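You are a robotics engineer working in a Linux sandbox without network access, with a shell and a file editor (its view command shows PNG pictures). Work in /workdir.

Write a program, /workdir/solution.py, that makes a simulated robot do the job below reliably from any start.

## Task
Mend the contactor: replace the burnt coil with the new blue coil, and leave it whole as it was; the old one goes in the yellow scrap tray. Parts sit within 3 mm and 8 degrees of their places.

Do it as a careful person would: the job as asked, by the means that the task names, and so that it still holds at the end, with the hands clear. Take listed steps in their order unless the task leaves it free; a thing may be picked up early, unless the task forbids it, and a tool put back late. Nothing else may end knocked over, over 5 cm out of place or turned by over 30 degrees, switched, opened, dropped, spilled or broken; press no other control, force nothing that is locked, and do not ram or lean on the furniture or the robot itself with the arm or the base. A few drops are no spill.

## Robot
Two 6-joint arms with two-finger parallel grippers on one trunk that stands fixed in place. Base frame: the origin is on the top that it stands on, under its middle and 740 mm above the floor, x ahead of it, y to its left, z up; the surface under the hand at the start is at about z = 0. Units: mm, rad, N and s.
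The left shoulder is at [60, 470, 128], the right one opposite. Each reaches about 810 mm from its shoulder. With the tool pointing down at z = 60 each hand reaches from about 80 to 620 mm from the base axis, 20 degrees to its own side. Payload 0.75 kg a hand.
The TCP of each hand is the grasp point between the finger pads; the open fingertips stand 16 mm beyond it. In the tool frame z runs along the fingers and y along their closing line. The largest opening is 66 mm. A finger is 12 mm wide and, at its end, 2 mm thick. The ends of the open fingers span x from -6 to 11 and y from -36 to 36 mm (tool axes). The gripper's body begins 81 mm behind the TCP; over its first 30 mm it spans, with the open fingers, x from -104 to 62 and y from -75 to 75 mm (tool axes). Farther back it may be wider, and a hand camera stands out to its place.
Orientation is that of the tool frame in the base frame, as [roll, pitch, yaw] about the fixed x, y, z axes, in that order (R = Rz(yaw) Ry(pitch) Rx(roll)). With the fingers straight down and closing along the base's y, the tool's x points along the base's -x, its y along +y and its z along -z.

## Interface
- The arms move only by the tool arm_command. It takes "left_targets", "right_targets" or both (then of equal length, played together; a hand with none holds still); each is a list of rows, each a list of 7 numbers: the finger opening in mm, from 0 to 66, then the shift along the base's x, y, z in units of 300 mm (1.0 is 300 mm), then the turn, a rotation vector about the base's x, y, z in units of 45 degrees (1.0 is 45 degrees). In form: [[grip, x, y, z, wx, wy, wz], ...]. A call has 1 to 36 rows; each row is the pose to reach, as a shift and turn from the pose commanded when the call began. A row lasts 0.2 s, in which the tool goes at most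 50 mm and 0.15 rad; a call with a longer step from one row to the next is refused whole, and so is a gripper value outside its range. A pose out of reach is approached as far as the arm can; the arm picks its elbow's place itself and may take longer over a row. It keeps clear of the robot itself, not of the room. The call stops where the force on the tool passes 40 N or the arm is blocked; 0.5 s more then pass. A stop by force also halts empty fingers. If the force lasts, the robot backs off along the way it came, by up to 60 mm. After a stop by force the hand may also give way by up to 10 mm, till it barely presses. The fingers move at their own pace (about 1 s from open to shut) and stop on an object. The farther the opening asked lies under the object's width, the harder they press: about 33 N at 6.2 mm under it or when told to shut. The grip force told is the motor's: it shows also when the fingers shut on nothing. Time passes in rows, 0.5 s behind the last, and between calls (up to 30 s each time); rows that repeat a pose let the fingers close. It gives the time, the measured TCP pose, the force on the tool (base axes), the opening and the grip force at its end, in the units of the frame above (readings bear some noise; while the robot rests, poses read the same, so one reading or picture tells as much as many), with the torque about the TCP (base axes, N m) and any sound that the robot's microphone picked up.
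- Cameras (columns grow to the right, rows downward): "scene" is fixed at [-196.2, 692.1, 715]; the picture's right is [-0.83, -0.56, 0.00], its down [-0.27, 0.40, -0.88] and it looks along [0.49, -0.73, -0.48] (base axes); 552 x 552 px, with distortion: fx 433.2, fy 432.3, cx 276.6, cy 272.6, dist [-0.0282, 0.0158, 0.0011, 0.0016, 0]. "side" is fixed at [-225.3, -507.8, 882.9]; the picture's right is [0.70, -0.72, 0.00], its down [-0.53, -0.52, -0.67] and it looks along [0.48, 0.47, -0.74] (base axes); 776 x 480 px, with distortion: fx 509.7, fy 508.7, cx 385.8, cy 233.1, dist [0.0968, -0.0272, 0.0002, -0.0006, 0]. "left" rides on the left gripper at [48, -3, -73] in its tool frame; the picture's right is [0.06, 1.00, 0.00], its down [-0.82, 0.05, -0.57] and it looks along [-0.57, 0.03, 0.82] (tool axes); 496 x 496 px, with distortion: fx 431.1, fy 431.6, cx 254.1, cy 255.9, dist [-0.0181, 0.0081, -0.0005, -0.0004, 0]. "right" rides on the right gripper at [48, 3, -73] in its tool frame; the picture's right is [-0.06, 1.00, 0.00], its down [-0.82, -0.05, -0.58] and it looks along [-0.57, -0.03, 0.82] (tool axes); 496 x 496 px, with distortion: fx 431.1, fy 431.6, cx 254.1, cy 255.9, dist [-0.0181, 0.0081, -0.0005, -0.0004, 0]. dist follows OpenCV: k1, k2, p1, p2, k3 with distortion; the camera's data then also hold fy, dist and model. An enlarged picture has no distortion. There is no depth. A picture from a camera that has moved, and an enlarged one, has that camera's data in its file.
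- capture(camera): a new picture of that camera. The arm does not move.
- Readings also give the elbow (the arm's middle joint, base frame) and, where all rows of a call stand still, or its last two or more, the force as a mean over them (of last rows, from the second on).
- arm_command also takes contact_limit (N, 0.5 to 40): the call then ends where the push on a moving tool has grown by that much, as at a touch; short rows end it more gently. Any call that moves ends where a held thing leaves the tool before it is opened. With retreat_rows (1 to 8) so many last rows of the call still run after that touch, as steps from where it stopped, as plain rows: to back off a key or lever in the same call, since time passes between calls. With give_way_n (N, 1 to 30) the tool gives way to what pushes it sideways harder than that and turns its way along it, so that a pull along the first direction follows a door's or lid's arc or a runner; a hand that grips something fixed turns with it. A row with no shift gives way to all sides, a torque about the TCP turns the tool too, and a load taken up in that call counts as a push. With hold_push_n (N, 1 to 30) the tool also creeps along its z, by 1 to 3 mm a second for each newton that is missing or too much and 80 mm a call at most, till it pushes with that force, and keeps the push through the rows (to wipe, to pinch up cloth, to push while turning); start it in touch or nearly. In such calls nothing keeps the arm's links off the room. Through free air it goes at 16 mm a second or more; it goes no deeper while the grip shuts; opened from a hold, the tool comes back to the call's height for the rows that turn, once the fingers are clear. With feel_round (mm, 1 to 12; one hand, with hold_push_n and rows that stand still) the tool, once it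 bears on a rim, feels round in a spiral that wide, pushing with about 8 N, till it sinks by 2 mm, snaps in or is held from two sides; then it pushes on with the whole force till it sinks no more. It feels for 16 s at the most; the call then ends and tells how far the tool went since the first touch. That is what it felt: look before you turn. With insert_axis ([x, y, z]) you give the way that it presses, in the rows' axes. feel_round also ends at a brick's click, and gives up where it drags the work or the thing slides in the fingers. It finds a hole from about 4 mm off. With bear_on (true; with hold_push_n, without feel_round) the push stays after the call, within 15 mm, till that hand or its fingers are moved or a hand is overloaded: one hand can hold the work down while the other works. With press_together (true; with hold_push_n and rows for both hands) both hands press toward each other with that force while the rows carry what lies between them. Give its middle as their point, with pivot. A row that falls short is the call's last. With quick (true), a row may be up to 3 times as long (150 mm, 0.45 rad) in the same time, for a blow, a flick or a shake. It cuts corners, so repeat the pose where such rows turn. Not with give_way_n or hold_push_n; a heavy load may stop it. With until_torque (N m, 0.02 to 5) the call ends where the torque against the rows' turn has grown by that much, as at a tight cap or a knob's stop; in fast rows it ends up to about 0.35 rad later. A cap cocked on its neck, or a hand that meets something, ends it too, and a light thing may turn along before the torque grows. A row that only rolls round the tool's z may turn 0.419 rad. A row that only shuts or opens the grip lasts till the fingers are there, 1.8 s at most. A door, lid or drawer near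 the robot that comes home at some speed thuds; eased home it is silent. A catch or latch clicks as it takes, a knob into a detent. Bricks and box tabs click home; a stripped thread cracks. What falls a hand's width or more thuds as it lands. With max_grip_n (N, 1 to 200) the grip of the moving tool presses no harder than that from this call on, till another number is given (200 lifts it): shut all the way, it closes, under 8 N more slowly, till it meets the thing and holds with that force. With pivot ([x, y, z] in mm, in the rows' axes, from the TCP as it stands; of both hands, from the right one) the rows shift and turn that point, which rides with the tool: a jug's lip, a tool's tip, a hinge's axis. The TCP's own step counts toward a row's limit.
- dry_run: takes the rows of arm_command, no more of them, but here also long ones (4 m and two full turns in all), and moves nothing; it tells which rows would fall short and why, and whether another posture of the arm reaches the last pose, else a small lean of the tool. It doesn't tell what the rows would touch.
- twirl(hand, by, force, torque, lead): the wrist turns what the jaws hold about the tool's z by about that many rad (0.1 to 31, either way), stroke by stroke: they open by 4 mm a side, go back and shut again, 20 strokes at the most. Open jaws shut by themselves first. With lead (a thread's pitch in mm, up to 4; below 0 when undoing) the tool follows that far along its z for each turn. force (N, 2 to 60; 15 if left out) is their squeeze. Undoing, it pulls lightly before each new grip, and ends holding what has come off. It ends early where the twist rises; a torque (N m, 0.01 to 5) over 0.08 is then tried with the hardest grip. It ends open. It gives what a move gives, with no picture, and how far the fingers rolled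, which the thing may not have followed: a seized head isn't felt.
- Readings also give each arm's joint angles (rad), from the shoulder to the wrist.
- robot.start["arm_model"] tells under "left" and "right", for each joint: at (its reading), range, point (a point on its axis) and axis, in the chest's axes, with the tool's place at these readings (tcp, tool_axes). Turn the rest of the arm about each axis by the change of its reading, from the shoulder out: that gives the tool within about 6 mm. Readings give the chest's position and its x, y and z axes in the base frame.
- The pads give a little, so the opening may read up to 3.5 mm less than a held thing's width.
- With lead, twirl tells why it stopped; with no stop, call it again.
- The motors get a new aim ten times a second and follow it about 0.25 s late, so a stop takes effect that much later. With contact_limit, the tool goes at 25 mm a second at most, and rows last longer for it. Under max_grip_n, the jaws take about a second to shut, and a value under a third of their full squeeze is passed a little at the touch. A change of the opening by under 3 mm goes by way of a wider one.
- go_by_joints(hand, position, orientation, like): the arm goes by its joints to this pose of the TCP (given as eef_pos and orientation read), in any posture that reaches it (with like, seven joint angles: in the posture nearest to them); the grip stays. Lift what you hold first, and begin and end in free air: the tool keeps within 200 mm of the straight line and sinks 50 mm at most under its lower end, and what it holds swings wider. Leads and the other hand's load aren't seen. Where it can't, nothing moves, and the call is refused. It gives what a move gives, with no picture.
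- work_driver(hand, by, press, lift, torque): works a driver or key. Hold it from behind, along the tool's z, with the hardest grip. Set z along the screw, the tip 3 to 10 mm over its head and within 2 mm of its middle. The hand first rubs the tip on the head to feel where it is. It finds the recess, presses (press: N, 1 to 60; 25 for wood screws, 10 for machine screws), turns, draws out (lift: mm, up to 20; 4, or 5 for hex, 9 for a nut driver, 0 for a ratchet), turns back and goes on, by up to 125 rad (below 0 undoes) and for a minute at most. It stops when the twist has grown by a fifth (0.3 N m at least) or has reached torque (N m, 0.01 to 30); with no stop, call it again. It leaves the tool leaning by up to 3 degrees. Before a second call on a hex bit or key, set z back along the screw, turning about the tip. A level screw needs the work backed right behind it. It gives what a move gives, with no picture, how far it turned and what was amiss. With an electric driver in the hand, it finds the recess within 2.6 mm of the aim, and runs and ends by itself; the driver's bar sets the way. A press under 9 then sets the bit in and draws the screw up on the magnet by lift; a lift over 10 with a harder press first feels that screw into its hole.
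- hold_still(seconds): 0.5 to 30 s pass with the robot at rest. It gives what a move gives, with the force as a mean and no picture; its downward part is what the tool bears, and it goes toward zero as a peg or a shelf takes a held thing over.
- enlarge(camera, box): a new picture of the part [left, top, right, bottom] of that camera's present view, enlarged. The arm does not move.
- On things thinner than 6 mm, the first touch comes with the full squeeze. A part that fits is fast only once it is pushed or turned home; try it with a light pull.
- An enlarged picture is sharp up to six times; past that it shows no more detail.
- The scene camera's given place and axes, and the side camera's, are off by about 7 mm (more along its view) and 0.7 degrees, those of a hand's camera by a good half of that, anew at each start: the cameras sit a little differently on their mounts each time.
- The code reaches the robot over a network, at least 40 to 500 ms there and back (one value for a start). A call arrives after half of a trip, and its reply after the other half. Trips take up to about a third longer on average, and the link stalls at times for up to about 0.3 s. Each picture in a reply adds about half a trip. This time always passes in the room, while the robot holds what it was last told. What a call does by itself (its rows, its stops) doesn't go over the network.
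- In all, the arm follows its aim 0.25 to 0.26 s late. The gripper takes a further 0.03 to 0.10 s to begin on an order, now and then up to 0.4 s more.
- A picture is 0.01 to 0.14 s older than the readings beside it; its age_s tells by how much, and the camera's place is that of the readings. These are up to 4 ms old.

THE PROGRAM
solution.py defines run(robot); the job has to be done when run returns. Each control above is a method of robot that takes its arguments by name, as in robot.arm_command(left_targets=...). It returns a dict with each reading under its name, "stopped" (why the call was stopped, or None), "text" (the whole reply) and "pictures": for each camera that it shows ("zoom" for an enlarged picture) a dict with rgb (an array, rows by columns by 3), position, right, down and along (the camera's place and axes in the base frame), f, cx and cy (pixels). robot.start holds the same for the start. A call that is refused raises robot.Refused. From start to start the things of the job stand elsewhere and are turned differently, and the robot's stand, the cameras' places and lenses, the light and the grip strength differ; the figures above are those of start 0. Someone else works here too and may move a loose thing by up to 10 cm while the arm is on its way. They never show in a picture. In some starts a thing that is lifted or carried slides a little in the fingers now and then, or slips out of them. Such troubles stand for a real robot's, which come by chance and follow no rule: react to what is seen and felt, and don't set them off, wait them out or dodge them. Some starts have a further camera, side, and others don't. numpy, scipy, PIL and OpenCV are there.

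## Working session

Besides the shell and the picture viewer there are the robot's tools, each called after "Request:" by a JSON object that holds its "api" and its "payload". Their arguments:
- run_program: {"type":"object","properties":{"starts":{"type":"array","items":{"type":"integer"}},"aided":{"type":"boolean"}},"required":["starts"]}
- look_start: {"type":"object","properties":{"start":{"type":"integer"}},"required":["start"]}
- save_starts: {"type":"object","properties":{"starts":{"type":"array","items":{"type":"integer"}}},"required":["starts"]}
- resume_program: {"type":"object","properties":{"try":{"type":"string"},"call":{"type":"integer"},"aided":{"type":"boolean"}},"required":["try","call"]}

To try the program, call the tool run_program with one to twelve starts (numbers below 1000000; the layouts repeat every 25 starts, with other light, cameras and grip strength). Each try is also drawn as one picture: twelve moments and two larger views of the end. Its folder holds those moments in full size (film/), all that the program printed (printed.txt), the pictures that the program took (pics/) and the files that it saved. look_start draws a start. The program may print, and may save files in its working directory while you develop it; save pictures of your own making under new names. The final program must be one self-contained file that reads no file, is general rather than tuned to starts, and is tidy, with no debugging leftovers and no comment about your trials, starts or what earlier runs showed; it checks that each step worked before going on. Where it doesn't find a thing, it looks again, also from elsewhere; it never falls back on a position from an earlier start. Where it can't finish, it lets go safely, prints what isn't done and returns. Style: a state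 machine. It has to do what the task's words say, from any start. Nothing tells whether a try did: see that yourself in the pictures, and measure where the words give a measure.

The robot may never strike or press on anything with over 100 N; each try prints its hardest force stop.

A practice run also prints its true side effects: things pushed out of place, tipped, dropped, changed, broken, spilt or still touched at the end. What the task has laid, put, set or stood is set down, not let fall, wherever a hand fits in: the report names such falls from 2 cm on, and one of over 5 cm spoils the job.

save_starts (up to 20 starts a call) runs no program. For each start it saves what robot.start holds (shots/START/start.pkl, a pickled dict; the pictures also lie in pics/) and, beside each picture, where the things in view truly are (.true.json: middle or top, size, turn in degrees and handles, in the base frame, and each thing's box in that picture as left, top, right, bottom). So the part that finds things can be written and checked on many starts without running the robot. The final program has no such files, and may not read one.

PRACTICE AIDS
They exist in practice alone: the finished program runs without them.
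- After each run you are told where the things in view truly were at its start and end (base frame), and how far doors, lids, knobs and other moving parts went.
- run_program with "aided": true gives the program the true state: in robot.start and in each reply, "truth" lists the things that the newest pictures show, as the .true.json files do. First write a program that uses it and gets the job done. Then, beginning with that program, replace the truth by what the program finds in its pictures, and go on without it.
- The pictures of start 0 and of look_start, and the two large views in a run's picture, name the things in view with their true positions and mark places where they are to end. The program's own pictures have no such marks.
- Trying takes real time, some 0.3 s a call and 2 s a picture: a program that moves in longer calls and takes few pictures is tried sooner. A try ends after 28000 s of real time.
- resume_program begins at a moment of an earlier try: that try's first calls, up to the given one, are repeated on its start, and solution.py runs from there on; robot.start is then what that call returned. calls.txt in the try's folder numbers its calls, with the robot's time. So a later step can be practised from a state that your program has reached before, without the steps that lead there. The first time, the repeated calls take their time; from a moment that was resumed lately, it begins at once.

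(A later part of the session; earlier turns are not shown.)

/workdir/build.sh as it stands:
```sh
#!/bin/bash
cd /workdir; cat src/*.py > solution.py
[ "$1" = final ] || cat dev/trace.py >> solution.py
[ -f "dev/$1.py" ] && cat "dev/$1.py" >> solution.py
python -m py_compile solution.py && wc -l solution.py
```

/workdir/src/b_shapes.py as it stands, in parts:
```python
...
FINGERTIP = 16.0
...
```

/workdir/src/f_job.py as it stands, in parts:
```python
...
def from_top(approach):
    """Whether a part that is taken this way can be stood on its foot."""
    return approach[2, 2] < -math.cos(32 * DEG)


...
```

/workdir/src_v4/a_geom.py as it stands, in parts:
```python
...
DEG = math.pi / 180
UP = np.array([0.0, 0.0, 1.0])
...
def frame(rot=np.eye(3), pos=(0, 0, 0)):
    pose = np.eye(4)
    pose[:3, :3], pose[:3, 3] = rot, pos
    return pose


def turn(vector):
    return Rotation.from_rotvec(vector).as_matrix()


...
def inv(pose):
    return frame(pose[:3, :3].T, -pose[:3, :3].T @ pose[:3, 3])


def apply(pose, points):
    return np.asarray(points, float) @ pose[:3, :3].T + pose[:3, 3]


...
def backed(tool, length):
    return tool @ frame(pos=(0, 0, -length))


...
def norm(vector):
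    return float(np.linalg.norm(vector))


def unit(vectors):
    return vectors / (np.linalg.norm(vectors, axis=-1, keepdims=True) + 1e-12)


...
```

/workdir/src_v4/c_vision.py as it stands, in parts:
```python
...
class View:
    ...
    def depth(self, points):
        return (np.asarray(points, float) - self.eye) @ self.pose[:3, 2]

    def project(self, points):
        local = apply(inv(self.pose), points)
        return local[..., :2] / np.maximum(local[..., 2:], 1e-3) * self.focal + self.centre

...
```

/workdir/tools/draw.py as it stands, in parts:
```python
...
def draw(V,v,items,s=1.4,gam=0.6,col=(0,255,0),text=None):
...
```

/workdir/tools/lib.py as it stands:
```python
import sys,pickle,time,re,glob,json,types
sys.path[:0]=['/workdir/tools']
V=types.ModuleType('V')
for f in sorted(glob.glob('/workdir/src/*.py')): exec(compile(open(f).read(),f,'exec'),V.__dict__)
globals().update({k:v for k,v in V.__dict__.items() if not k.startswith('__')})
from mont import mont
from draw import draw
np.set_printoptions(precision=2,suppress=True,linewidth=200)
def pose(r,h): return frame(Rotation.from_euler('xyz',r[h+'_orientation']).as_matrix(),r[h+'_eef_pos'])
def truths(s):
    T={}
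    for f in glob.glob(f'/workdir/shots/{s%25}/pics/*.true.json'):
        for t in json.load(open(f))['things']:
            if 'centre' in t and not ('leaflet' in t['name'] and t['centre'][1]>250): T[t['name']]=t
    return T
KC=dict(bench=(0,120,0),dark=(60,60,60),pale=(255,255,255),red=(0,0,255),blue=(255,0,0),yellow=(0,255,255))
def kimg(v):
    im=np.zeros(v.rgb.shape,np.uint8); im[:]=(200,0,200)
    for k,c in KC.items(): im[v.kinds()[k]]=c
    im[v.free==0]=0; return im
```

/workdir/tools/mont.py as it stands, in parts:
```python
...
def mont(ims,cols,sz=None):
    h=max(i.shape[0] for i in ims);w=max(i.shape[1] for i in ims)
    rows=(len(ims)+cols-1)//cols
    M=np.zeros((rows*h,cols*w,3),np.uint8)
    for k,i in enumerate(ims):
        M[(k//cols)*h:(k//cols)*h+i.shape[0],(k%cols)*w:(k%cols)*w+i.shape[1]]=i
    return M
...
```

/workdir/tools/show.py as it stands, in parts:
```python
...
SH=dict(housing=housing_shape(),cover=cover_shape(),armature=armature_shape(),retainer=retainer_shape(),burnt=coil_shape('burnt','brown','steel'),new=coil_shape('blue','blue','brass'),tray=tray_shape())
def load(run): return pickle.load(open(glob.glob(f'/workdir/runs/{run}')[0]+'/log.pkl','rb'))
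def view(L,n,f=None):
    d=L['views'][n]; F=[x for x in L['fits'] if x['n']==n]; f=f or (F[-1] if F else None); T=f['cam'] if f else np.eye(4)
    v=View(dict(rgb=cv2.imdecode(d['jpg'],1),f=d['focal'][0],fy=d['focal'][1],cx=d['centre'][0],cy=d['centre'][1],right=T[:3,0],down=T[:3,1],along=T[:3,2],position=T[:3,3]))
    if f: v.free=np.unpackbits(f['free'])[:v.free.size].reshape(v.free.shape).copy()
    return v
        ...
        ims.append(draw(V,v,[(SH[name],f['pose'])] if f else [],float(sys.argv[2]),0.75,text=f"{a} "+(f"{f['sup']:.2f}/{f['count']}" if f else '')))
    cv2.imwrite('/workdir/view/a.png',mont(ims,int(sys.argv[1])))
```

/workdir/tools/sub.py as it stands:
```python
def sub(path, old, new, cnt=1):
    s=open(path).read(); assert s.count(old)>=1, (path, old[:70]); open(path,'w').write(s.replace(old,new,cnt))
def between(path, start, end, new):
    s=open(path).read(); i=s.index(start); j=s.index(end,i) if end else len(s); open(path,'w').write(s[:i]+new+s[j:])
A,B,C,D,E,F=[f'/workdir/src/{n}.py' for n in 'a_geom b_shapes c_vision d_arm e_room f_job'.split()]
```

Request:
{"api": "run_program", "payload": {"starts": [75,76,80,77,60,64], "aided": true}}

```text
start 75: the program ran to its end; ended at 1005 s after 446 calls; force stops 0; side effects: none; picture: runs/030_start75/film.png
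truly, at the start (base frame, mm): new blue coil middle [359.0, -128.0, 13.0], turned 43.0 degrees; white coil retainer middle [250.0, -70.0, 51.0], turned -90.0 degrees; grey arc cover middle [250.0, -70.0, 90.0], turned -90.0 degrees; burnt coil middle [250.0, -70.0, 33.0], turned -90.0 degrees; scrap tray top [130.0, -291.0, 4.0], turned -55.0 degrees; clear fuse cover middle [320.0, 330.0, 18.0], turned -90.0 degrees; leaflet middle [554.0, 510.0, 133.0], turned -90.0 degrees; green fuse middle [220.0, 317.0, 15.0], turned -90.0 degrees; clear fuse cover middle [320.0, 270.0, 18.0], turned -90.0 degrees; insulating tape middle [495.0, -400.0, 10.0], turned 90.0 degrees; red fuse middle [220.0, 271.0, 15.0], turned -90.0 degrees; yellow scrap tray middle [130.0, -291.0, 15.0], turned -55.0 degrees; clear fuse cover middle [320.0, 210.0, 18.0], turned -90.0 degrees; green fuse middle [220.0, 225.0, 15.0], turned -90.0 degrees; marker pen middle [595.0, -470.0, 9.0], turned 115.0 degrees
truly, at the end (base frame, mm): new blue coil middle [250.0, -70.0, 33.0], turned 90.0 degrees; white coil retainer middle [249.0, -69.0, 51.0], turned -90.0 degrees; grey arc cover middle [250.0, -70.0, 90.0], turned -90.0 degrees; burnt coil middle [130.0, -290.0, 17.0], turned 5.0 degrees; scrap tray top [130.0, -291.0, 4.0], turned -55.0 degrees; clear fuse cover middle [320.0, 330.0, 18.0], turned -90.0 degrees; green fuse middle [220.0, 317.0, 15.0], turned -90.0 degrees; clear fuse cover middle [320.0, 270.0, 18.0], turned -90.0 degrees; red fuse middle [220.0, 271.0, 15.0], turned -90.0 degrees; clear fuse cover middle [320.0, 210.0, 18.0], turned -90.0 degrees; green fuse middle [220.0, 225.0, 15.0], turned -90.0 degrees; insulating tape middle [495.0, -400.0, 10.0], turned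 90.0 degrees; leaflet middle [554.0, 510.0, 133.0], turned -90.0 degrees; yellow scrap tray middle [130.0, -291.0, 15.0], turned -55.0 degrees; marker pen middle [595.0, -470.0, 9.0], turned 115.0 degrees; leaflet middle [553.0, -125.0, 133.0], turned -100.0 degrees
PARK: the arc cover slipped out of the fingers
PARK: the retainer slipped out of the fingers
LIFT: the burnt coil slipped out of the fingers
SCRAP: the burnt coil slipped out of the fingers
GRASP: the burnt coil is no longer under the hand
The contactor is mended and the burnt coil lies in the scrap tray.

start 76: the program ran to its end; ended at 848 s after 416 calls; force stops 0; side effects: none; picture: runs/030_start76/film.png
truly, at the start (base frame, mm): new blue coil middle [109.0, 4.0, 13.0], turned -176.0 degrees; white coil retainer middle [250.0, -70.0, 51.0], turned -90.0 degrees; red armature middle [250.0, -70.0, 72.0], turned -90.0 degrees; grey arc cover middle [250.0, -70.0, 90.0], turned -90.0 degrees; burnt coil middle [250.0, -70.0, 33.0], turned -90.0 degrees; scrap tray top [200.0, -255.0, 4.0], turned -92.0 degrees; leaflet middle [516.0, -31.0, 133.0], turned -82.0 degrees; clear fuse cover middle [320.0, 210.0, 18.0], turned -90.0 degrees; green fuse middle [220.0, 225.0, 15.0], turned -90.0 degrees; clear fuse cover middle [320.0, 270.0, 18.0], turned -90.0 degrees; insulating tape middle [495.0, -400.0, 10.0], turned 90.0 degrees; red fuse middle [220.0, 271.0, 15.0], turned -90.0 degrees; green fuse middle [220.0, 317.0, 15.0], turned -90.0 degrees; clear fuse cover middle [320.0, 330.0, 18.0], turned -90.0 degrees; yellow scrap tray middle [200.0, -255.0, 15.0], turned -92.0 degrees; marker pen middle [595.0, -470.0, 9.0], turned 115.0 degrees
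truly, at the end (base frame, mm): new blue coil middle [250.0, -70.0, 33.0], turned -90.0 degrees; white coil retainer middle [250.0, -70.0, 51.0], turned -90.0 degrees; red armature middle [251.0, -70.0, 72.0], turned -90.0 degrees; grey arc cover middle [250.0, -70.0, 90.0], turned -90.0 degrees; burnt coil middle [200.0, -256.0, 17.0], turned -62.0 degrees; scrap tray top [200.0, -255.0, 4.0], turned -92.0 degrees; clear fuse cover middle [320.0, 330.0, 18.0], turned -90.0 degrees; clear fuse cover middle [320.0, 270.0, 18.0], turned -90.0 degrees; green fuse middle [220.0, 317.0, 15.0], turned -90.0 degrees; red fuse middle [220.0, 271.0, 15.0], turned -90.0 degrees; clear fuse cover middle [320.0, 210.0, 18.0], turned -90.0 degrees; yellow scrap tray middle [200.0, -255.0, 15.0], turned -92.0 degrees; green fuse middle [220.0, 225.0, 15.0], turned -90.0 degrees; insulating tape middle [495.0, -400.0, 10.0], turned 90.0 degrees; leaflet middle [554.0, 510.0, 133.0], turned -90.0 degrees; marker pen middle [595.0, -470.0, 9.0], turned 115.0 degrees
PARK: the armature slipped out of the fingers
PARK: the retainer slipped out of the fingers
SCRAP: the burnt coil slipped out of the fingers
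GRASP: the fingers did not get the arc cover
GRASP: the fingers did not get the arc cover
The contactor is mended and the burnt coil lies in the scrap tray.

start 80: the program ran to its end; ended at 691 s after 376 calls; force stops 0; side effects: none; picture: runs/030_start80/film.png
truly, at the start (base frame, mm): new blue coil middle [311.0, 90.0, 13.0], turned 43.0 degrees; white coil retainer middle [250.0, -70.0, 51.0], turned -90.0 degrees; red armature middle [250.0, -70.0, 72.0], turned -90.0 degrees; grey arc cover middle [250.0, -70.0, 90.0], turned -90.0 degrees; burnt coil middle [250.0, -70.0, 33.0], turned -90.0 degrees; scrap tray top [136.0, -283.0, 4.0], turned -114.0 degrees; clear fuse cover middle [320.0, 210.0, 18.0], turned -90.0 degrees; leaflet middle [491.0, -106.0, 133.0], turned -89.0 degrees; insulating tape middle [495.0, -400.0, 10.0], turned 90.0 degrees; clear fuse cover middle [320.0, 270.0, 18.0], turned -90.0 degrees; green fuse middle [220.0, 225.0, 15.0], turned -90.0 degrees; red fuse middle [220.0, 271.0, 15.0], turned -90.0 degrees; marker pen middle [595.0, -470.0, 9.0], turned 115.0 degrees; clear fuse cover middle [320.0, 330.0, 18.0], turned -90.0 degrees; green fuse middle [220.0, 317.0, 15.0], turned -90.0 degrees; yellow scrap tray middle [136.0, -283.0, 15.0], turned -114.0 degrees
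truly, at the end (base frame, mm): new blue coil middle [250.0, -70.0, 33.0], turned 90.0 degrees; white coil retainer middle [250.0, -70.0, 51.0], turned -90.0 degrees; red armature middle [250.0, -70.0, 72.0], turned -90.0 degrees; grey arc cover middle [250.0, -70.0, 90.0], turned -90.0 degrees; burnt coil middle [133.0, -285.0, 17.0], turned -54.0 degrees; scrap tray top [136.0, -283.0, 4.0], turned -114.0 degrees; clear fuse cover middle [320.0, 330.0, 18.0], turned -90.0 degrees; clear fuse cover middle [320.0, 270.0, 18.0], turned -90.0 degrees; green fuse middle [220.0, 317.0, 15.0], turned -90.0 degrees; red fuse middle [220.0, 271.0, 15.0], turned -90.0 degrees; clear fuse cover middle [320.0, 210.0, 18.0], turned -90.0 degrees; green fuse middle [220.0, 225.0, 15.0], turned -90.0 degrees; insulating tape middle [495.0, -400.0, 10.0], turned 90.0 degrees; leaflet middle [554.0, 510.0, 133.0], turned -90.0 degrees; yellow scrap tray middle [136.0, -283.0, 15.0], turned -114.0 degrees; marker pen middle [595.0, -470.0, 9.0], turned 115.0 degrees
PARK: the arc cover slipped out of the fingers
PARK: the armature slipped out of the fingers
SCRAP: the burnt coil slipped out of the fingers
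FIT: the new coil slipped out of the fingers
The contactor is mended and the burnt coil lies in the scrap tray.

start 77: the program ran to its end; ended at 1172 s after 589 calls; force stops 0; side effects: none; picture: runs/030_start77/film.png
truly, at the start (base frame, mm): new blue coil middle [236.0, 95.0, 13.0], turned -149.0 degrees; white coil retainer middle [250.0, -70.0, 51.0], turned -90.0 degrees; red armature middle [250.0, -70.0, 72.0], turned -90.0 degrees; grey arc cover middle [250.0, -70.0, 90.0], turned -90.0 degrees; burnt coil middle [250.0, -70.0, 33.0], turned -90.0 degrees; scrap tray top [202.0, -289.0, 4.0], turned -69.0 degrees; insulating tape middle [495.0, -400.0, 10.0], turned 90.0 degrees; leaflet middle [476.0, -80.0, 133.0], turned -94.0 degrees; clear fuse cover middle [320.0, 210.0, 18.0], turned -90.0 degrees; green fuse middle [220.0, 225.0, 15.0], turned -90.0 degrees; marker pen middle [595.0, -470.0, 9.0], turned 115.0 degrees; yellow scrap tray middle [202.0, -289.0, 15.0], turned -69.0 degrees; clear fuse cover middle [320.0, 270.0, 18.0], turned -90.0 degrees; green fuse middle [220.0, 317.0, 15.0], turned -90.0 degrees; clear fuse cover middle [320.0, 330.0, 18.0], turned -90.0 degrees
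truly, at the end (base frame, mm): new blue coil middle [250.0, -70.0, 33.0], turned 90.0 degrees; white coil retainer middle [251.0, -69.0, 51.0], turned -90.0 degrees; red armature middle [250.0, -69.0, 72.0], turned -90.0 degrees; grey arc cover middle [250.0, -70.0, 90.0], turned -90.0 degrees; burnt coil middle [203.0, -288.0, 17.0], turned -98.0 degrees; scrap tray top [202.0, -289.0, 4.0], turned -69.0 degrees; clear fuse cover middle [320.0, 330.0, 18.0], turned -90.0 degrees; clear fuse cover middle [320.0, 270.0, 18.0], turned -90.0 degrees; green fuse middle [220.0, 317.0, 15.0], turned -90.0 degrees; red fuse middle [220.0, 271.0, 15.0], turned -90.0 degrees; yellow scrap tray middle [202.0, -289.0, 15.0], turned -69.0 degrees; insulating tape middle [495.0, -400.0, 10.0], turned 90.0 degrees; clear fuse cover middle [320.0, 210.0, 18.0], turned -90.0 degrees; leaflet middle [554.0, 510.0, 133.0], turned -90.0 degrees; marker pen middle [595.0, -470.0, 9.0], turned 115.0 degrees; leaflet middle [476.0, -80.0, 133.0], turned -94.0 degrees
PARK: the armature slipped out of the fingers
PARK: the retainer slipped out of the fingers
FIT: the new coil slipped out of the fingers
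FIT: the new coil slipped out of the fingers
FIT: the new coil slipped out of the fingers
PARK: the new coil slipped out of the fingers
The contactor is mended and the burnt coil lies in the scrap tray.

start 60: the program ran to its end; ended at 1050 s after 519 calls; force stops 0; side effects: none; picture: runs/030_start60/film.png
truly, at the start (base frame, mm): new blue coil middle [244.0, 84.0, 13.0], turned 85.0 degrees; white coil retainer middle [250.0, -70.0, 51.0], turned -90.0 degrees; grey arc cover middle [250.0, -70.0, 90.0], turned -90.0 degrees; burnt coil middle [250.0, -70.0, 33.0], turned -90.0 degrees; scrap tray top [192.0, -307.0, 4.0], turned -118.0 degrees; leaflet middle [497.0, -72.0, 133.0], turned -91.0 degrees; clear fuse cover middle [320.0, 210.0, 18.0], turned -90.0 degrees; green fuse middle [220.0, 225.0, 15.0], turned -90.0 degrees; yellow scrap tray middle [192.0, -307.0, 15.0], turned -118.0 degrees; clear fuse cover middle [320.0, 270.0, 18.0], turned -90.0 degrees; red fuse middle [220.0, 271.0, 15.0], turned -90.0 degrees; green fuse middle [220.0, 317.0, 15.0], turned -90.0 degrees; insulating tape middle [495.0, -400.0, 10.0], turned 90.0 degrees; clear fuse cover middle [320.0, 330.0, 18.0], turned -90.0 degrees
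truly, at the end (base frame, mm): new blue coil middle [250.0, -70.0, 33.0], turned -90.0 degrees; white coil retainer middle [250.0, -70.0, 51.0], turned -90.0 degrees; grey arc cover middle [250.0, -70.0, 90.0], turned -90.0 degrees; burnt coil middle [191.0, -304.0, 17.0], turned -117.0 degrees; scrap tray top [192.0, -307.0, 4.0], turned -118.0 degrees; clear fuse cover middle [320.0, 330.0, 18.0], turned -90.0 degrees; green fuse middle [220.0, 317.0, 15.0], turned -90.0 degrees; clear fuse cover middle [320.0, 270.0, 18.0], turned -90.0 degrees; yellow scrap tray middle [192.0, -307.0, 15.0], turned -118.0 degrees; red fuse middle [220.0, 271.0, 15.0], turned -90.0 degrees; insulating tape middle [495.0, -400.0, 10.0], turned 90.0 degrees; clear fuse cover middle [320.0, 210.0, 18.0], turned -90.0 degrees; leaflet middle [554.0, 510.0, 133.0], turned -90.0 degrees; green fuse middle [220.0, 225.0, 15.0], turned -90.0 degrees; marker pen middle [595.0, -470.0, 9.0], turned 115.0 degrees; leaflet middle [497.0, -72.0, 133.0], turned -91.0 degrees
PARK: the new coil slipped out of the fingers
PARK: the retainer slipped out of the fingers
FIT: the new coil slipped out of the fingers
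FIT: the new coil slipped out of the fingers
The contactor is mended and the burnt coil lies in the scrap tray.

start 64: the program ran to its end; ended at 902 s after 481 calls; force stops 0; side effects: none; picture: runs/030_start64/film.png
truly, at the start (base frame, mm): new blue coil middle [283.0, 56.0, 13.0], turned -98.0 degrees; white coil retainer middle [250.0, -70.0, 51.0], turned -90.0 degrees; red armature middle [250.0, -70.0, 72.0], turned -90.0 degrees; grey arc cover middle [250.0, -70.0, 90.0], turned -90.0 degrees; burnt coil middle [250.0, -70.0, 33.0], turned -90.0 degrees; yellow scrap tray middle [186.0, -313.0, 15.0], turned -56.0 degrees; leaflet middle [502.0, -63.0, 133.0], turned -75.0 degrees; clear fuse cover middle [320.0, 210.0, 18.0], turned -90.0 degrees; insulating tape middle [495.0, -400.0, 10.0], turned 90.0 degrees; green fuse middle [220.0, 225.0, 15.0], turned -90.0 degrees; clear fuse cover middle [320.0, 270.0, 18.0], turned -90.0 degrees; red fuse middle [220.0, 271.0, 15.0], turned -90.0 degrees; green fuse middle [220.0, 317.0, 15.0], turned -90.0 degrees; marker pen middle [595.0, -470.0, 9.0], turned 115.0 degrees; clear fuse cover middle [320.0, 330.0, 18.0], turned -90.0 degrees
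truly, at the end (base frame, mm): new blue coil middle [250.0, -69.0, 33.0], turned -90.0 degrees; white coil retainer middle [250.0, -70.0, 51.0], turned 90.0 degrees; red armature middle [250.0, -70.0, 72.0], turned -90.0 degrees; grey arc cover middle [250.0, -70.0, 90.0], turned -90.0 degrees; burnt coil middle [184.0, -313.0, 17.0], turned -115.0 degrees; clear fuse cover middle [320.0, 330.0, 18.0], turned -90.0 degrees; green fuse middle [220.0, 317.0, 15.0], turned -90.0 degrees; clear fuse cover middle [320.0, 270.0, 18.0], turned -90.0 degrees; red fuse middle [220.0, 271.0, 15.0], turned -90.0 degrees; yellow scrap tray middle [186.0, -313.0, 15.0], turned -56.0 degrees; insulating tape middle [495.0, -400.0, 10.0], turned 90.0 degrees; clear fuse cover middle [320.0, 210.0, 18.0], turned -90.0 degrees; green fuse middle [220.0, 225.0, 15.0], turned -90.0 degrees; leaflet middle [554.0, 510.0, 133.0], turned -90.0 degrees; marker pen middle [595.0, -470.0, 9.0], turned 115.0 degrees; leaflet middle [502.0, -63.0, 133.0], turned -75.0 degrees
PARK: the new coil slipped out of the fingers
PARK: the arc cover slipped out of the fingers
PARK: the armature slipped out of the fingers
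PARK: the retainer slipped out of the fingers
GRASP: the fingers do not get to the retainer
GRASP: the fingers do not get to the retainer
The contactor is mended and the burnt coil lies in the scrap tray.
```

```bash
cd /workdir && grep -E "==|GRIP|SPOT|!!|DROP|TRUE grey" runs/030_start76/trace.txt | awk '/FIND arc cover/{c++} c>=2' | cut -c1-160 | head -40; echo; grep -E "==|GRIP|SPOT|!!|DROP|TRUE white" runs/030_start64/trace.txt | awk '/DROP.*retainer/{c++} c>=1' | cut -c1-160 | head -36
```

```text
 588.5 == FIND arc cover
 588.5   GRIP right across [ 0. -1.  0.] along [ 0.  0. -1.] at [-3.  0. 22.] gape [66.   6.3] spare 20
 590.8   SPOT v99 arc cover (394.7 -55.9 12.0 y-77.5 t0.0) 1s
 590.8   GRIP right across [0.  0.9 0.4] along [ 0.   0.4 -0.9] at [ 3.  -4.5 29. ] gape [66.   1.6] spare -0
 626.4 == GRASP arc cover
 638.8 !! Setback('the fingers did not get the arc cover')
 638.8 == RECOVER arc cover
 649.2       TRUE grey arc cover [406.0, -50.0, 12.0] -81.0 0
 649.2   SPOT v103 scrap tray no 0s
 649.2 == AIM arc cover
 649.2 == FIND arc cover
 649.2   GRIP right across [ 0.  -0.9 -0.4] along [ 0.   0.4 -0.9] at [-3.  -4.5 29. ] gape [66.   1.6] spare -0
 680.7 == GRASP arc cover
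 690.1 !! Setback('the fingers did not get the arc cover')
 690.1 == RECOVER arc cover
 699.2       TRUE grey arc cover [420.0, -43.0, 12.0] -81.0 0
 699.2   SPOT v107 scrap tray no 0s
 701.2   SPOT v108 arc cover (420.2 -45.5 13.8 y-81.1 t4.2) 15s
 701.2 == AIM arc cover
 701.2 == FIND arc cover
 701.2   GRIP none
 701.2 == DRAG arc cover
 701.2   GRIP drag right (413.3 -46.6 53.3 y8.9 t15.0) [-45.   0.   0.] margin 11
 747.8 == RECOVER arc cover
 753.9       TRUE grey arc cover [385.0, -46.0, 12.0] -84.0 0
 753.9   SPOT v109 arc cover (388.1 -46.8 12.9 y-83.7 t1.0) 20s
 753.9 == AIM arc cover
 753.9 == FIND arc cover
 753.9   GRIP right across [ 0. -1.  0.] along [-0.  0. -1.] at [-2.8  0.  30. ] gape [66.   6.3] spare -6
 787.5   SPOT v110 arc cover (387.0 -47.1 12.3 y-83.7 t0.3) 22s
 787.5 == GRASP arc cover
 821.7 == LIFT arc cover
 823.3       TRUE grey arc cover [384.0, -47.0, 24.0] -84.0 1
 823.3 == FIT arc cover
 828.2       TRUE grey arc cover [251.0, -73.0, 113.0] -90.0 0
 829.7       TRUE grey arc cover [250.0, -71.0, 115.0] -90.0 0
 831.4       TRUE grey arc cover [251.0, -68.0, 108.0] -90.0 1
 832.9       TRUE grey arc cover [250.0, -69.0, 102.0] -90.0 0
 834.4       TRUE grey arc cover [250.0, -69.0, 101.0] -90.0 0
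 836.1       TRUE grey arc cover [250.0, -71.0, 92.0] -90.0 0

 409.1 DROP nasty retainer (154.5 -28.9 154.7 y-81.2 t54.4)
 409.1 !! Setback('the retainer slipped out of the fingers')
 409.1 == RECOVER retainer
 421.2       TRUE white coil retainer [203.0, 16.0, 15.0] 94.0 42
 421.2   SPOT v57 retainer (202.5 13.2 15.4 y-86.4 t41.7) 15s
 421.2 == AIM retainer
 421.2 == FIND retainer
 421.2   GRIP right across [ 0. -1.  0.] along [-0.  0. -1.] at [-2.9  0.  18.7] gape [43.  -1.9] spare 43
 444.4   SPOT v58 retainer (201.8 12.7 15.9 y-86.5 t43.8) 16s
 444.4 == GRASP retainer
 468.9       TRUE white coil retainer [203.0, 16.0, 16.0] 93.0 43
 473.3       TRUE white coil retainer [204.0, 16.0, 16.0] 93.0 43
 475.1 !! Setback('the fingers do not get to the retainer')
 475.1 == RECOVER retainer
 484.2       TRUE white coil retainer [204.0, 16.0, 16.0] 92.0 43
 484.2   SPOT v62 armature no 1s
 484.2   SPOT v62 arc cover (272.5 58.4 12.0 y1.3 t0.0) 1s
 484.2   SPOT v62 new coil (164.6 54.9 13.0 y-94.7 t0.0) 1s
 484.2   SPOT v62 scrap tray no 0s
 489.6   SPOT v63 retainer (202.6 12.2 17.6 y-88.4 t46.0) 15s
 489.6 == AIM retainer
 489.6 == FIND retainer
 489.6   GRIP left across [0. 1. 0.] along [ 0.  0. -1.] at [ 2.8  0.  18.7] gape [43.   0.5] spare 41
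 519.4   SPOT v64 retainer (203.6 14.4 15.9 y-88.5 t45.4) 15s
 519.4 == GRASP retainer
 547.9 !! Setback('the fingers do not get to the retainer')
 547.9 == RECOVER retainer
 563.2   SPOT v67 armature no 1s
 563.2   SPOT v67 arc cover (272.3 58.6 12.0 y1.3 t0.0) 1s
 563.2   SPOT v67 new coil (164.2 55.2 13.0 y-94.8 t0.0) 1s
 563.2   SPOT v67 scrap tray no 0s
 568.3   SPOT v68 retainer (202.3 13.1 15.9 y-87.3 t42.3) 15s
 568.3 == AIM retainer
 568.3 == FIND retainer
 568.3   GRIP left across [ 0.   1.  -0.2] along [ 0.  -0.2 -1. ] at [ 2.6  2.6 18.5] gape [48.   2.3] spare 48
 568.3 == DRAG retainer
```

```bash
cd /workdir/tools && cat > t18.py <<'E'
from show import *
ims=[]
for run in ('030_start77','030_start60'):
    L=load(run); best={}
    for f in L['fits']:
        if f['name']=='new' and f['sup']>0.8:
            e=apply(inv(f['pose']),f['cam'][:3,3])-[0,0,13]; d=unit(e)
            for k,ax in enumerate(([0,1,0],[0,-1,0],[1,0,0],[-1,0,0])):
                s=(d@ax)/norm(e)**1
                if s>best.get(k,(0,))[0]: best[k]=(s,f)
    for k,(s,f) in sorted(best.items()):
        v=view(L,f['n'],f); c=v.project(apply(f['pose'],[0,0,13])); r=int(45*431/v.depth(f['pose'][:3,3]))
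        im=cv2.getRectSubPix(v.rgb,(2*r,2*r),tuple(map(float,c))); im=cv2.resize(im,(330,330),interpolation=cv2.INTER_CUBIC)[...,::-1].copy()
        cv2.putText(im,f"{run[-2:]} v{f['n']} side{k}",(5,20),0,0.6,(0,255,255),1); ims.append(im)
cv2.imwrite('/workdir/view/a.png',mont(ims,4))
E
python t18.py
```

```text
(no output)
```

View /workdir/view/a.png

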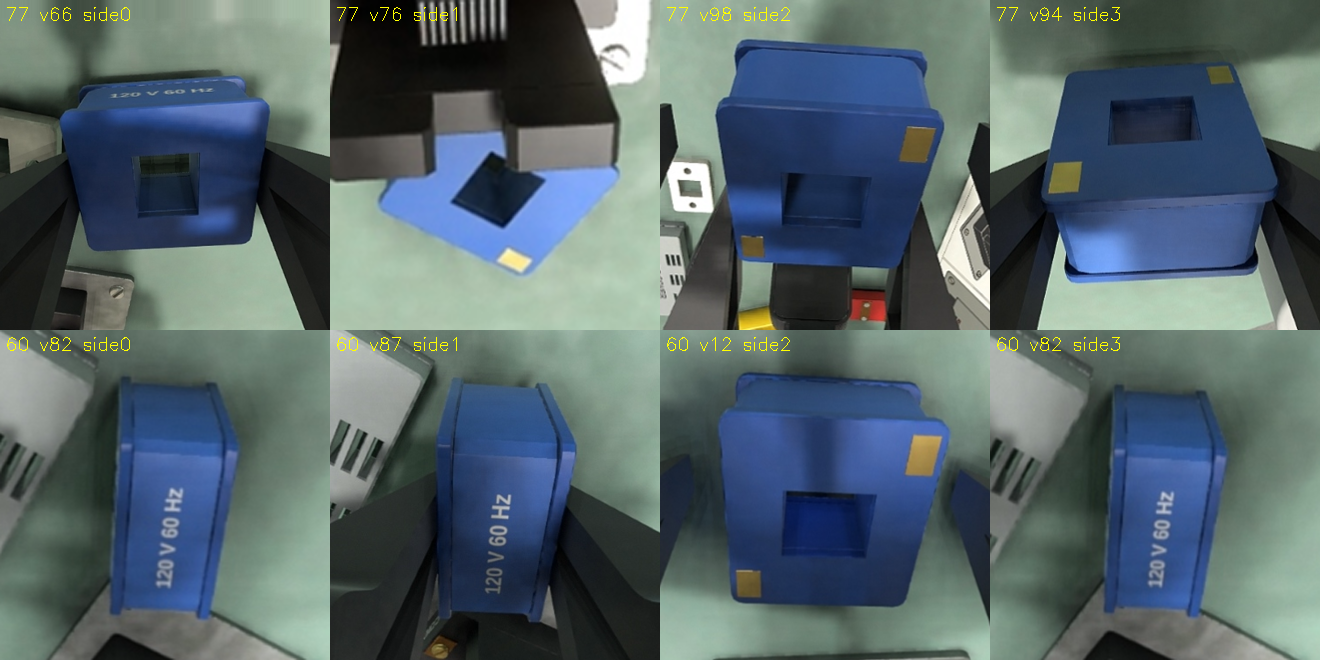

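```bash
cd /workdir && awk '$1>=588 && $1<=692' runs/030_start76/trace.txt | cut -c1-170 | head -50; cd tools; cat > t19.py <<'E'
from show import *
L=load('028_start75'); ims=[]
for n in (56,62):
    v=view(L,n); im=v.rgb[20:200,110:400].astype(np.float32); im=np.clip(im*2.2,0,255).astype(np.uint8)
    ims.append(cv2.resize(im,(744,496),interpolation=cv2.INTER_CUBIC)[...,::-1].copy())
L=load('030_start76')
for n in (100,101,102): 
    F=[x for x in L['fits'] if x['n']==n and x['name']=='cover']; f=F[-1] if F else None
    v=view(L,n,f); ims.append(draw(V,v,[(SH['cover'],f['pose'])] if f else [],1.0,0.75,text=str(n)))
cv2.imwrite('/workdir/view/a.png',np.vstack([np.hstack(ims[:2]),np.hstack(ims[2:])]))
E
python t19.py
```

```text
 588.5  r #327 cmd n3 g66 (251.3 -103.5 154.7 y-89.8 t0.4) o66.2 F [ 2.6  5.  -0.7]   
 588.5    v98 housing 0.91/402 (252.0 -71.3 0.0 y-90.0 t0.0) d 0.3 0.0 m0
 588.5    v98 armature 0.87/252 (252.3 -70.9 60.5 y-90.0 t0.0) d 0.9 0.1 m1
 588.5 == AIM arc cover
 588.5 == FIND arc cover
 588.5   GRIP right across [ 0. -1.  0.] along [ 0.  0. -1.] at [-3.  0. 22.] gape [66.   6.3] spare 20
 590.8  r #329 cmd n5 g66 (361.5 -90.2 111.1 y-90.3 t0.5) o66.2 F [-3.4 -5.5 -0.9]   
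 590.8    v99 housing 0.94/100 (251.4 -71.0 0.1 y-90.0 t0.0) d 0.3 0.0 m0
 590.8    v99 cover 0.22/353 (384.5 -56.0 0.1 y-89.1 t0.0) d 24.8 1.1 m17
 590.8    v99 cover 0.83/384 (394.9 -55.4 -1.0 y102.5 t0.2) d 1.1 2.5 m2
 590.8   SPOT v99 arc cover (394.7 -55.9 12.0 y-77.5 t0.0) 1s
 590.8   GRIP right across [0.  0.9 0.4] along [ 0.   0.4 -0.9] at [ 3.  -4.5 29. ] gape [66.   1.6] spare -0
 623.4  r #331 cmd n20 g66 (358.9 -47.7 106.1 y146.0 t14.7) o66.2 F [ 2.5  4.6 -0.7]   
 625.6  r #332 cmd n8 g66 (355.8 -36.9 124.6 y103.0 t25.9) o66.2 F [-1.8 -3.8  0.2]   
 626.4  r #333 cmd n1 g66 (361.6 -35.5 110.4 y102.3 t23.8) o66.2 F [-1.3 -3.9 -0.8]   
 626.4    v100 housing 1.00/2 (251.8 -71.2 -0.0 y-90.0 t0.0) d 0.2 0.0 m0
 626.4    v100 cover 0.87/399 (395.4 -53.7 -0.7 y-77.3 t0.1) d 2.4 0.2 m1
 626.4 == GRASP arc cover
 628.7  r #335 cmd n5 g66 (376.9 -61.3 61.6 y102.6 t24.2) o66.2 F [2.4 3.1 0.1]   
 629.5  r #336 cmd n1 g66 (377.8 -60.4 57.9 y103.0 t23.8) o66.2 F [-2.1 -3.   0.2]   
 629.5    v101 cover 0.85/311 (394.2 -53.6 0.3 y-77.3 t0.3) d 1.2 0.3 m1
 632.6  r #338 cmd n7 g66 (390.4 -58.5 28.9 y102.9 t23.7) o66.2 F [-4.2 -5.5  5. ] cont=20  
 632.6    v102 cover 0.86/316 (394.1 -53.7 -0.1 y-77.3 t0.3) d 0.5 0.3 m1
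 638.8  r #340 cmd n2 g0 (393.7 -53.4 35.2 y102.3 t25.2) o32.8 F [-1.8 -0.3 10.4]   
 638.8 !! Setback('the fingers did not get the arc cover')
 638.8 == RECOVER arc cover
 640.2  r #341 cmd n2 g66 (393.1 -54.9 31.2 y102.2 t24.8) o66.0 F [-0.7  0.8  1.4]   
 641.6  r #342 cmd n4 g66 (378.8 -60.1 51.6 y102.5 t23.7) o66.0 F [ 3.7  4.6 -1.6]   
 642.6  l #343 cmd n2 g66 (311.1 399.6 230.8 y-179.9 t0.3) o66.0 F [-3.3  0.3 -2.3]   
 644.1  r #344 cmd n4 g66 (379.8 -59.5 89.5 y102.2 t23.3) o66.0 F [ 0.1  0.5 -3.4]   
 647.4  r #345 cmd n13 g66 (337.7 -35.2 183.1 y161.0 t1.4) o66.0 F [-3.6 -5.8 -2.9]   
 648.4  r #346 cmd n2 g66 (332.8 -31.5 161.4 y163.0 t1.0) o66.0 F [4.1 4.6 2.5]   
 649.2  r #347 cmd n1 g66 (333.9 -34.6 165.4 y162.3 t0.4) o66.0 F [5.7 7.3 2.5]   
 649.2       TRUE grey arc cover [406.0, -50.0, 12.0] -81.0 0
 649.2    v103 housing 0.89/107 (252.2 -69.6 -0.7 y-90.0 t0.2) d 1.9 0.2 m2
 649.2   SPOT v103 scrap tray no 0s
 649.2 == AIM arc cover
 649.2 == FIND arc cover
 649.2   GRIP right across [ 0.  -0.9 -0.4] along [ 0.   0.4 -0.9] at [-3.  -4.5 29. ] gape [66.   1.6] spare -0
 679.7  r #349 cmd n20 g66 (367.0 -83.6 100.3 y-82.7 t19.3) o66.0 F [ 2.9  5.5 -0.6]   
 680.7  r #350 cmd n2 g66 (369.6 -87.5 99.1 y-76.8 t23.8) o66.0 F [ 3.3  5.4 -0.1]   
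 680.7    v104 housing 0.84/7 (251.3 -71.1 0.2 y-89.9 t0.0) d 0.4 0.0 m0
 680.7    v104 cover 0.91/408 (407.4 -50.6 -0.6 y-80.8 t0.2) d 13.6 3.6 m6
 680.7 == GRASP arc cover
 683.6  r #352 cmd n4 g66 (389.7 -52.6 61.8 y-81.2 t24.5) o66.0 F [-3.  -3.5  0.2]   
 684.4  r #353 cmd n1 g66 (388.5 -50.6 58.5 y-80.7 t24.2) o66.0 F [-3.  -4.3 -1.7]   
 684.4    v105 cover 0.85/311 (408.1 -50.7 0.4 y-81.0 t0.3) d 1.1 0.3 m1
 687.4  r #355 cmd n7 g66 (402.8 -47.1 29.2 y-80.7 t23.7) o66.0 F [-2.6 -3.5  0.7] cont=20  
 687.4    v106 cover 0.70/312 (406.7 -49.8 -0.3 y-80.7 t0.3) d 1.5 0.4 m1
 690.1  r #357 cmd n2 g0 (405.0 -42.7 35.7 y-80.7 t24.8) o33.2 F [-4.2 -3.5  9.9]   
```

View /workdir/view/a.png

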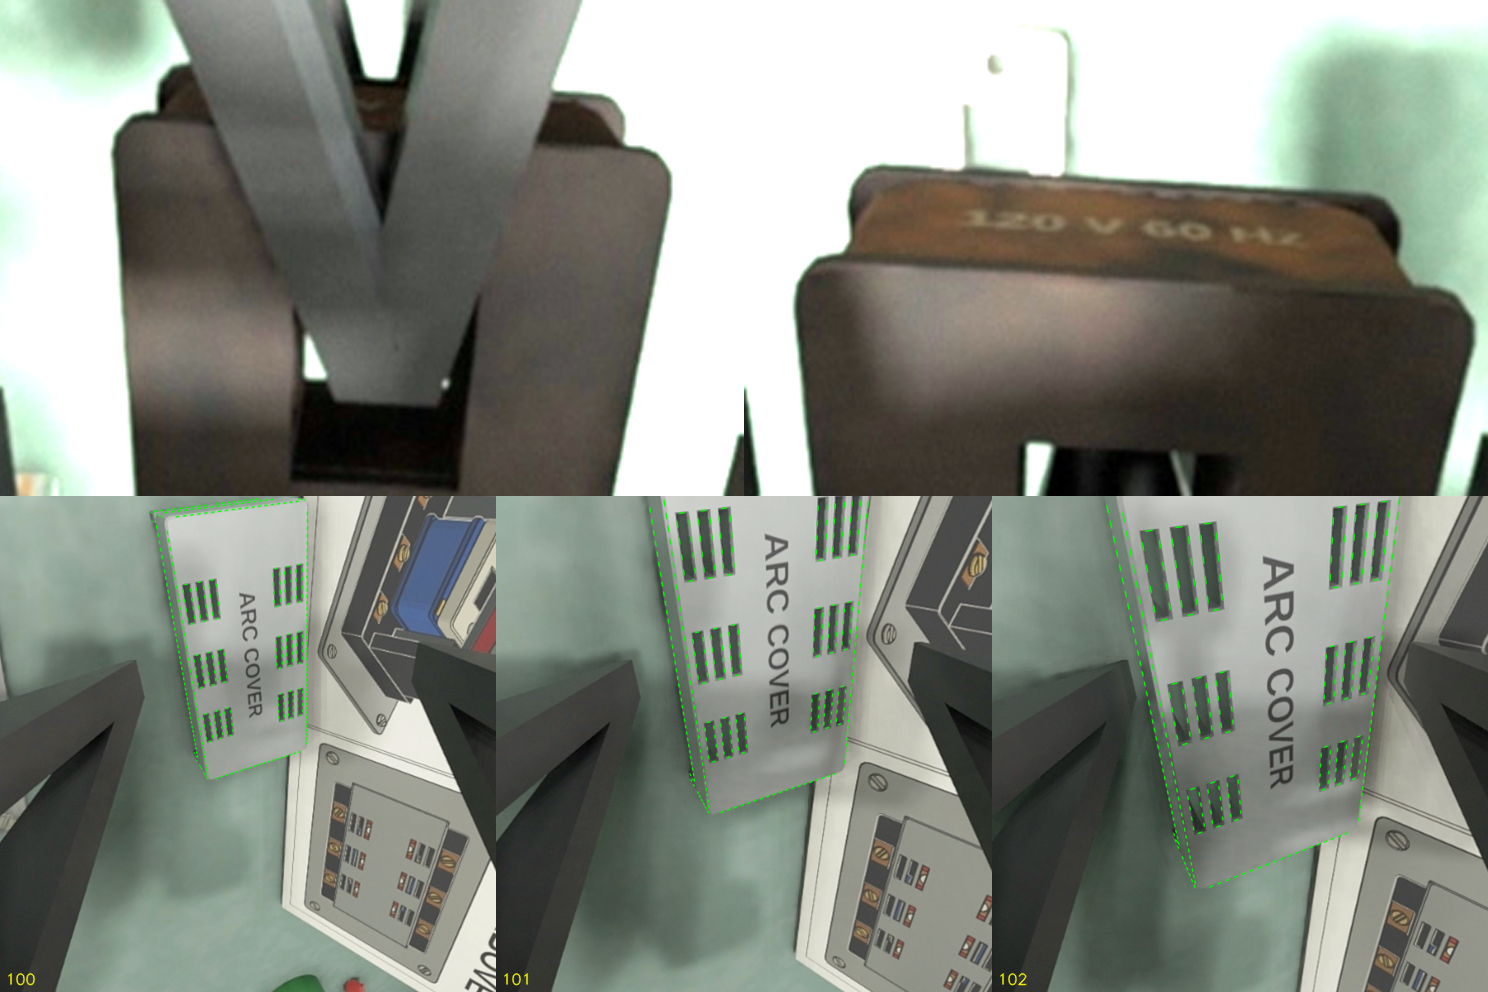

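```bash
cd /workdir && cat > /tmp/e3.py <<'E'
import sys; sys.path.insert(0,'/workdir/tools')
from sub import *
between(F,"            length, _, height = self.size @ abs(plain[:3, :3]) / 2","        return sorted(ways","""            length, width, height = self.size @ abs(plain[:3, :3]) / 2
            for lean, shift, shallower in itertools.product(steps, steps + (-38, 38), (0, 4, 8)):
                overlap = height + FINGERTIP + self.size[2] / 2 - self.grip - shallower
                approach, pivot = self.approach(down, plain[:3, 1], lean, shift, shallower), FINGERTIP - overlap / 2
                cost = (0.6 * (abs(lean) + abs(shift)) + 2 * shallower + 8 * (axis != 1)
                        + 60 * (not from_top(approach)) + 40 * (approach[2, 0] < -0.6))
                ways += [(cost + 1.5 * abs(roll), backed(approach @ frame(turn([roll * DEG, 0, 0]), UP * pivot), pivot))
                         for roll in rolls
                         if abs(shift) < length - 12 and overlap - width * math.tan(abs(roll) * DEG) > 6]
""")
E
python /tmp/e3.py && ./build.sh
```

```text
1987 solution.py
```

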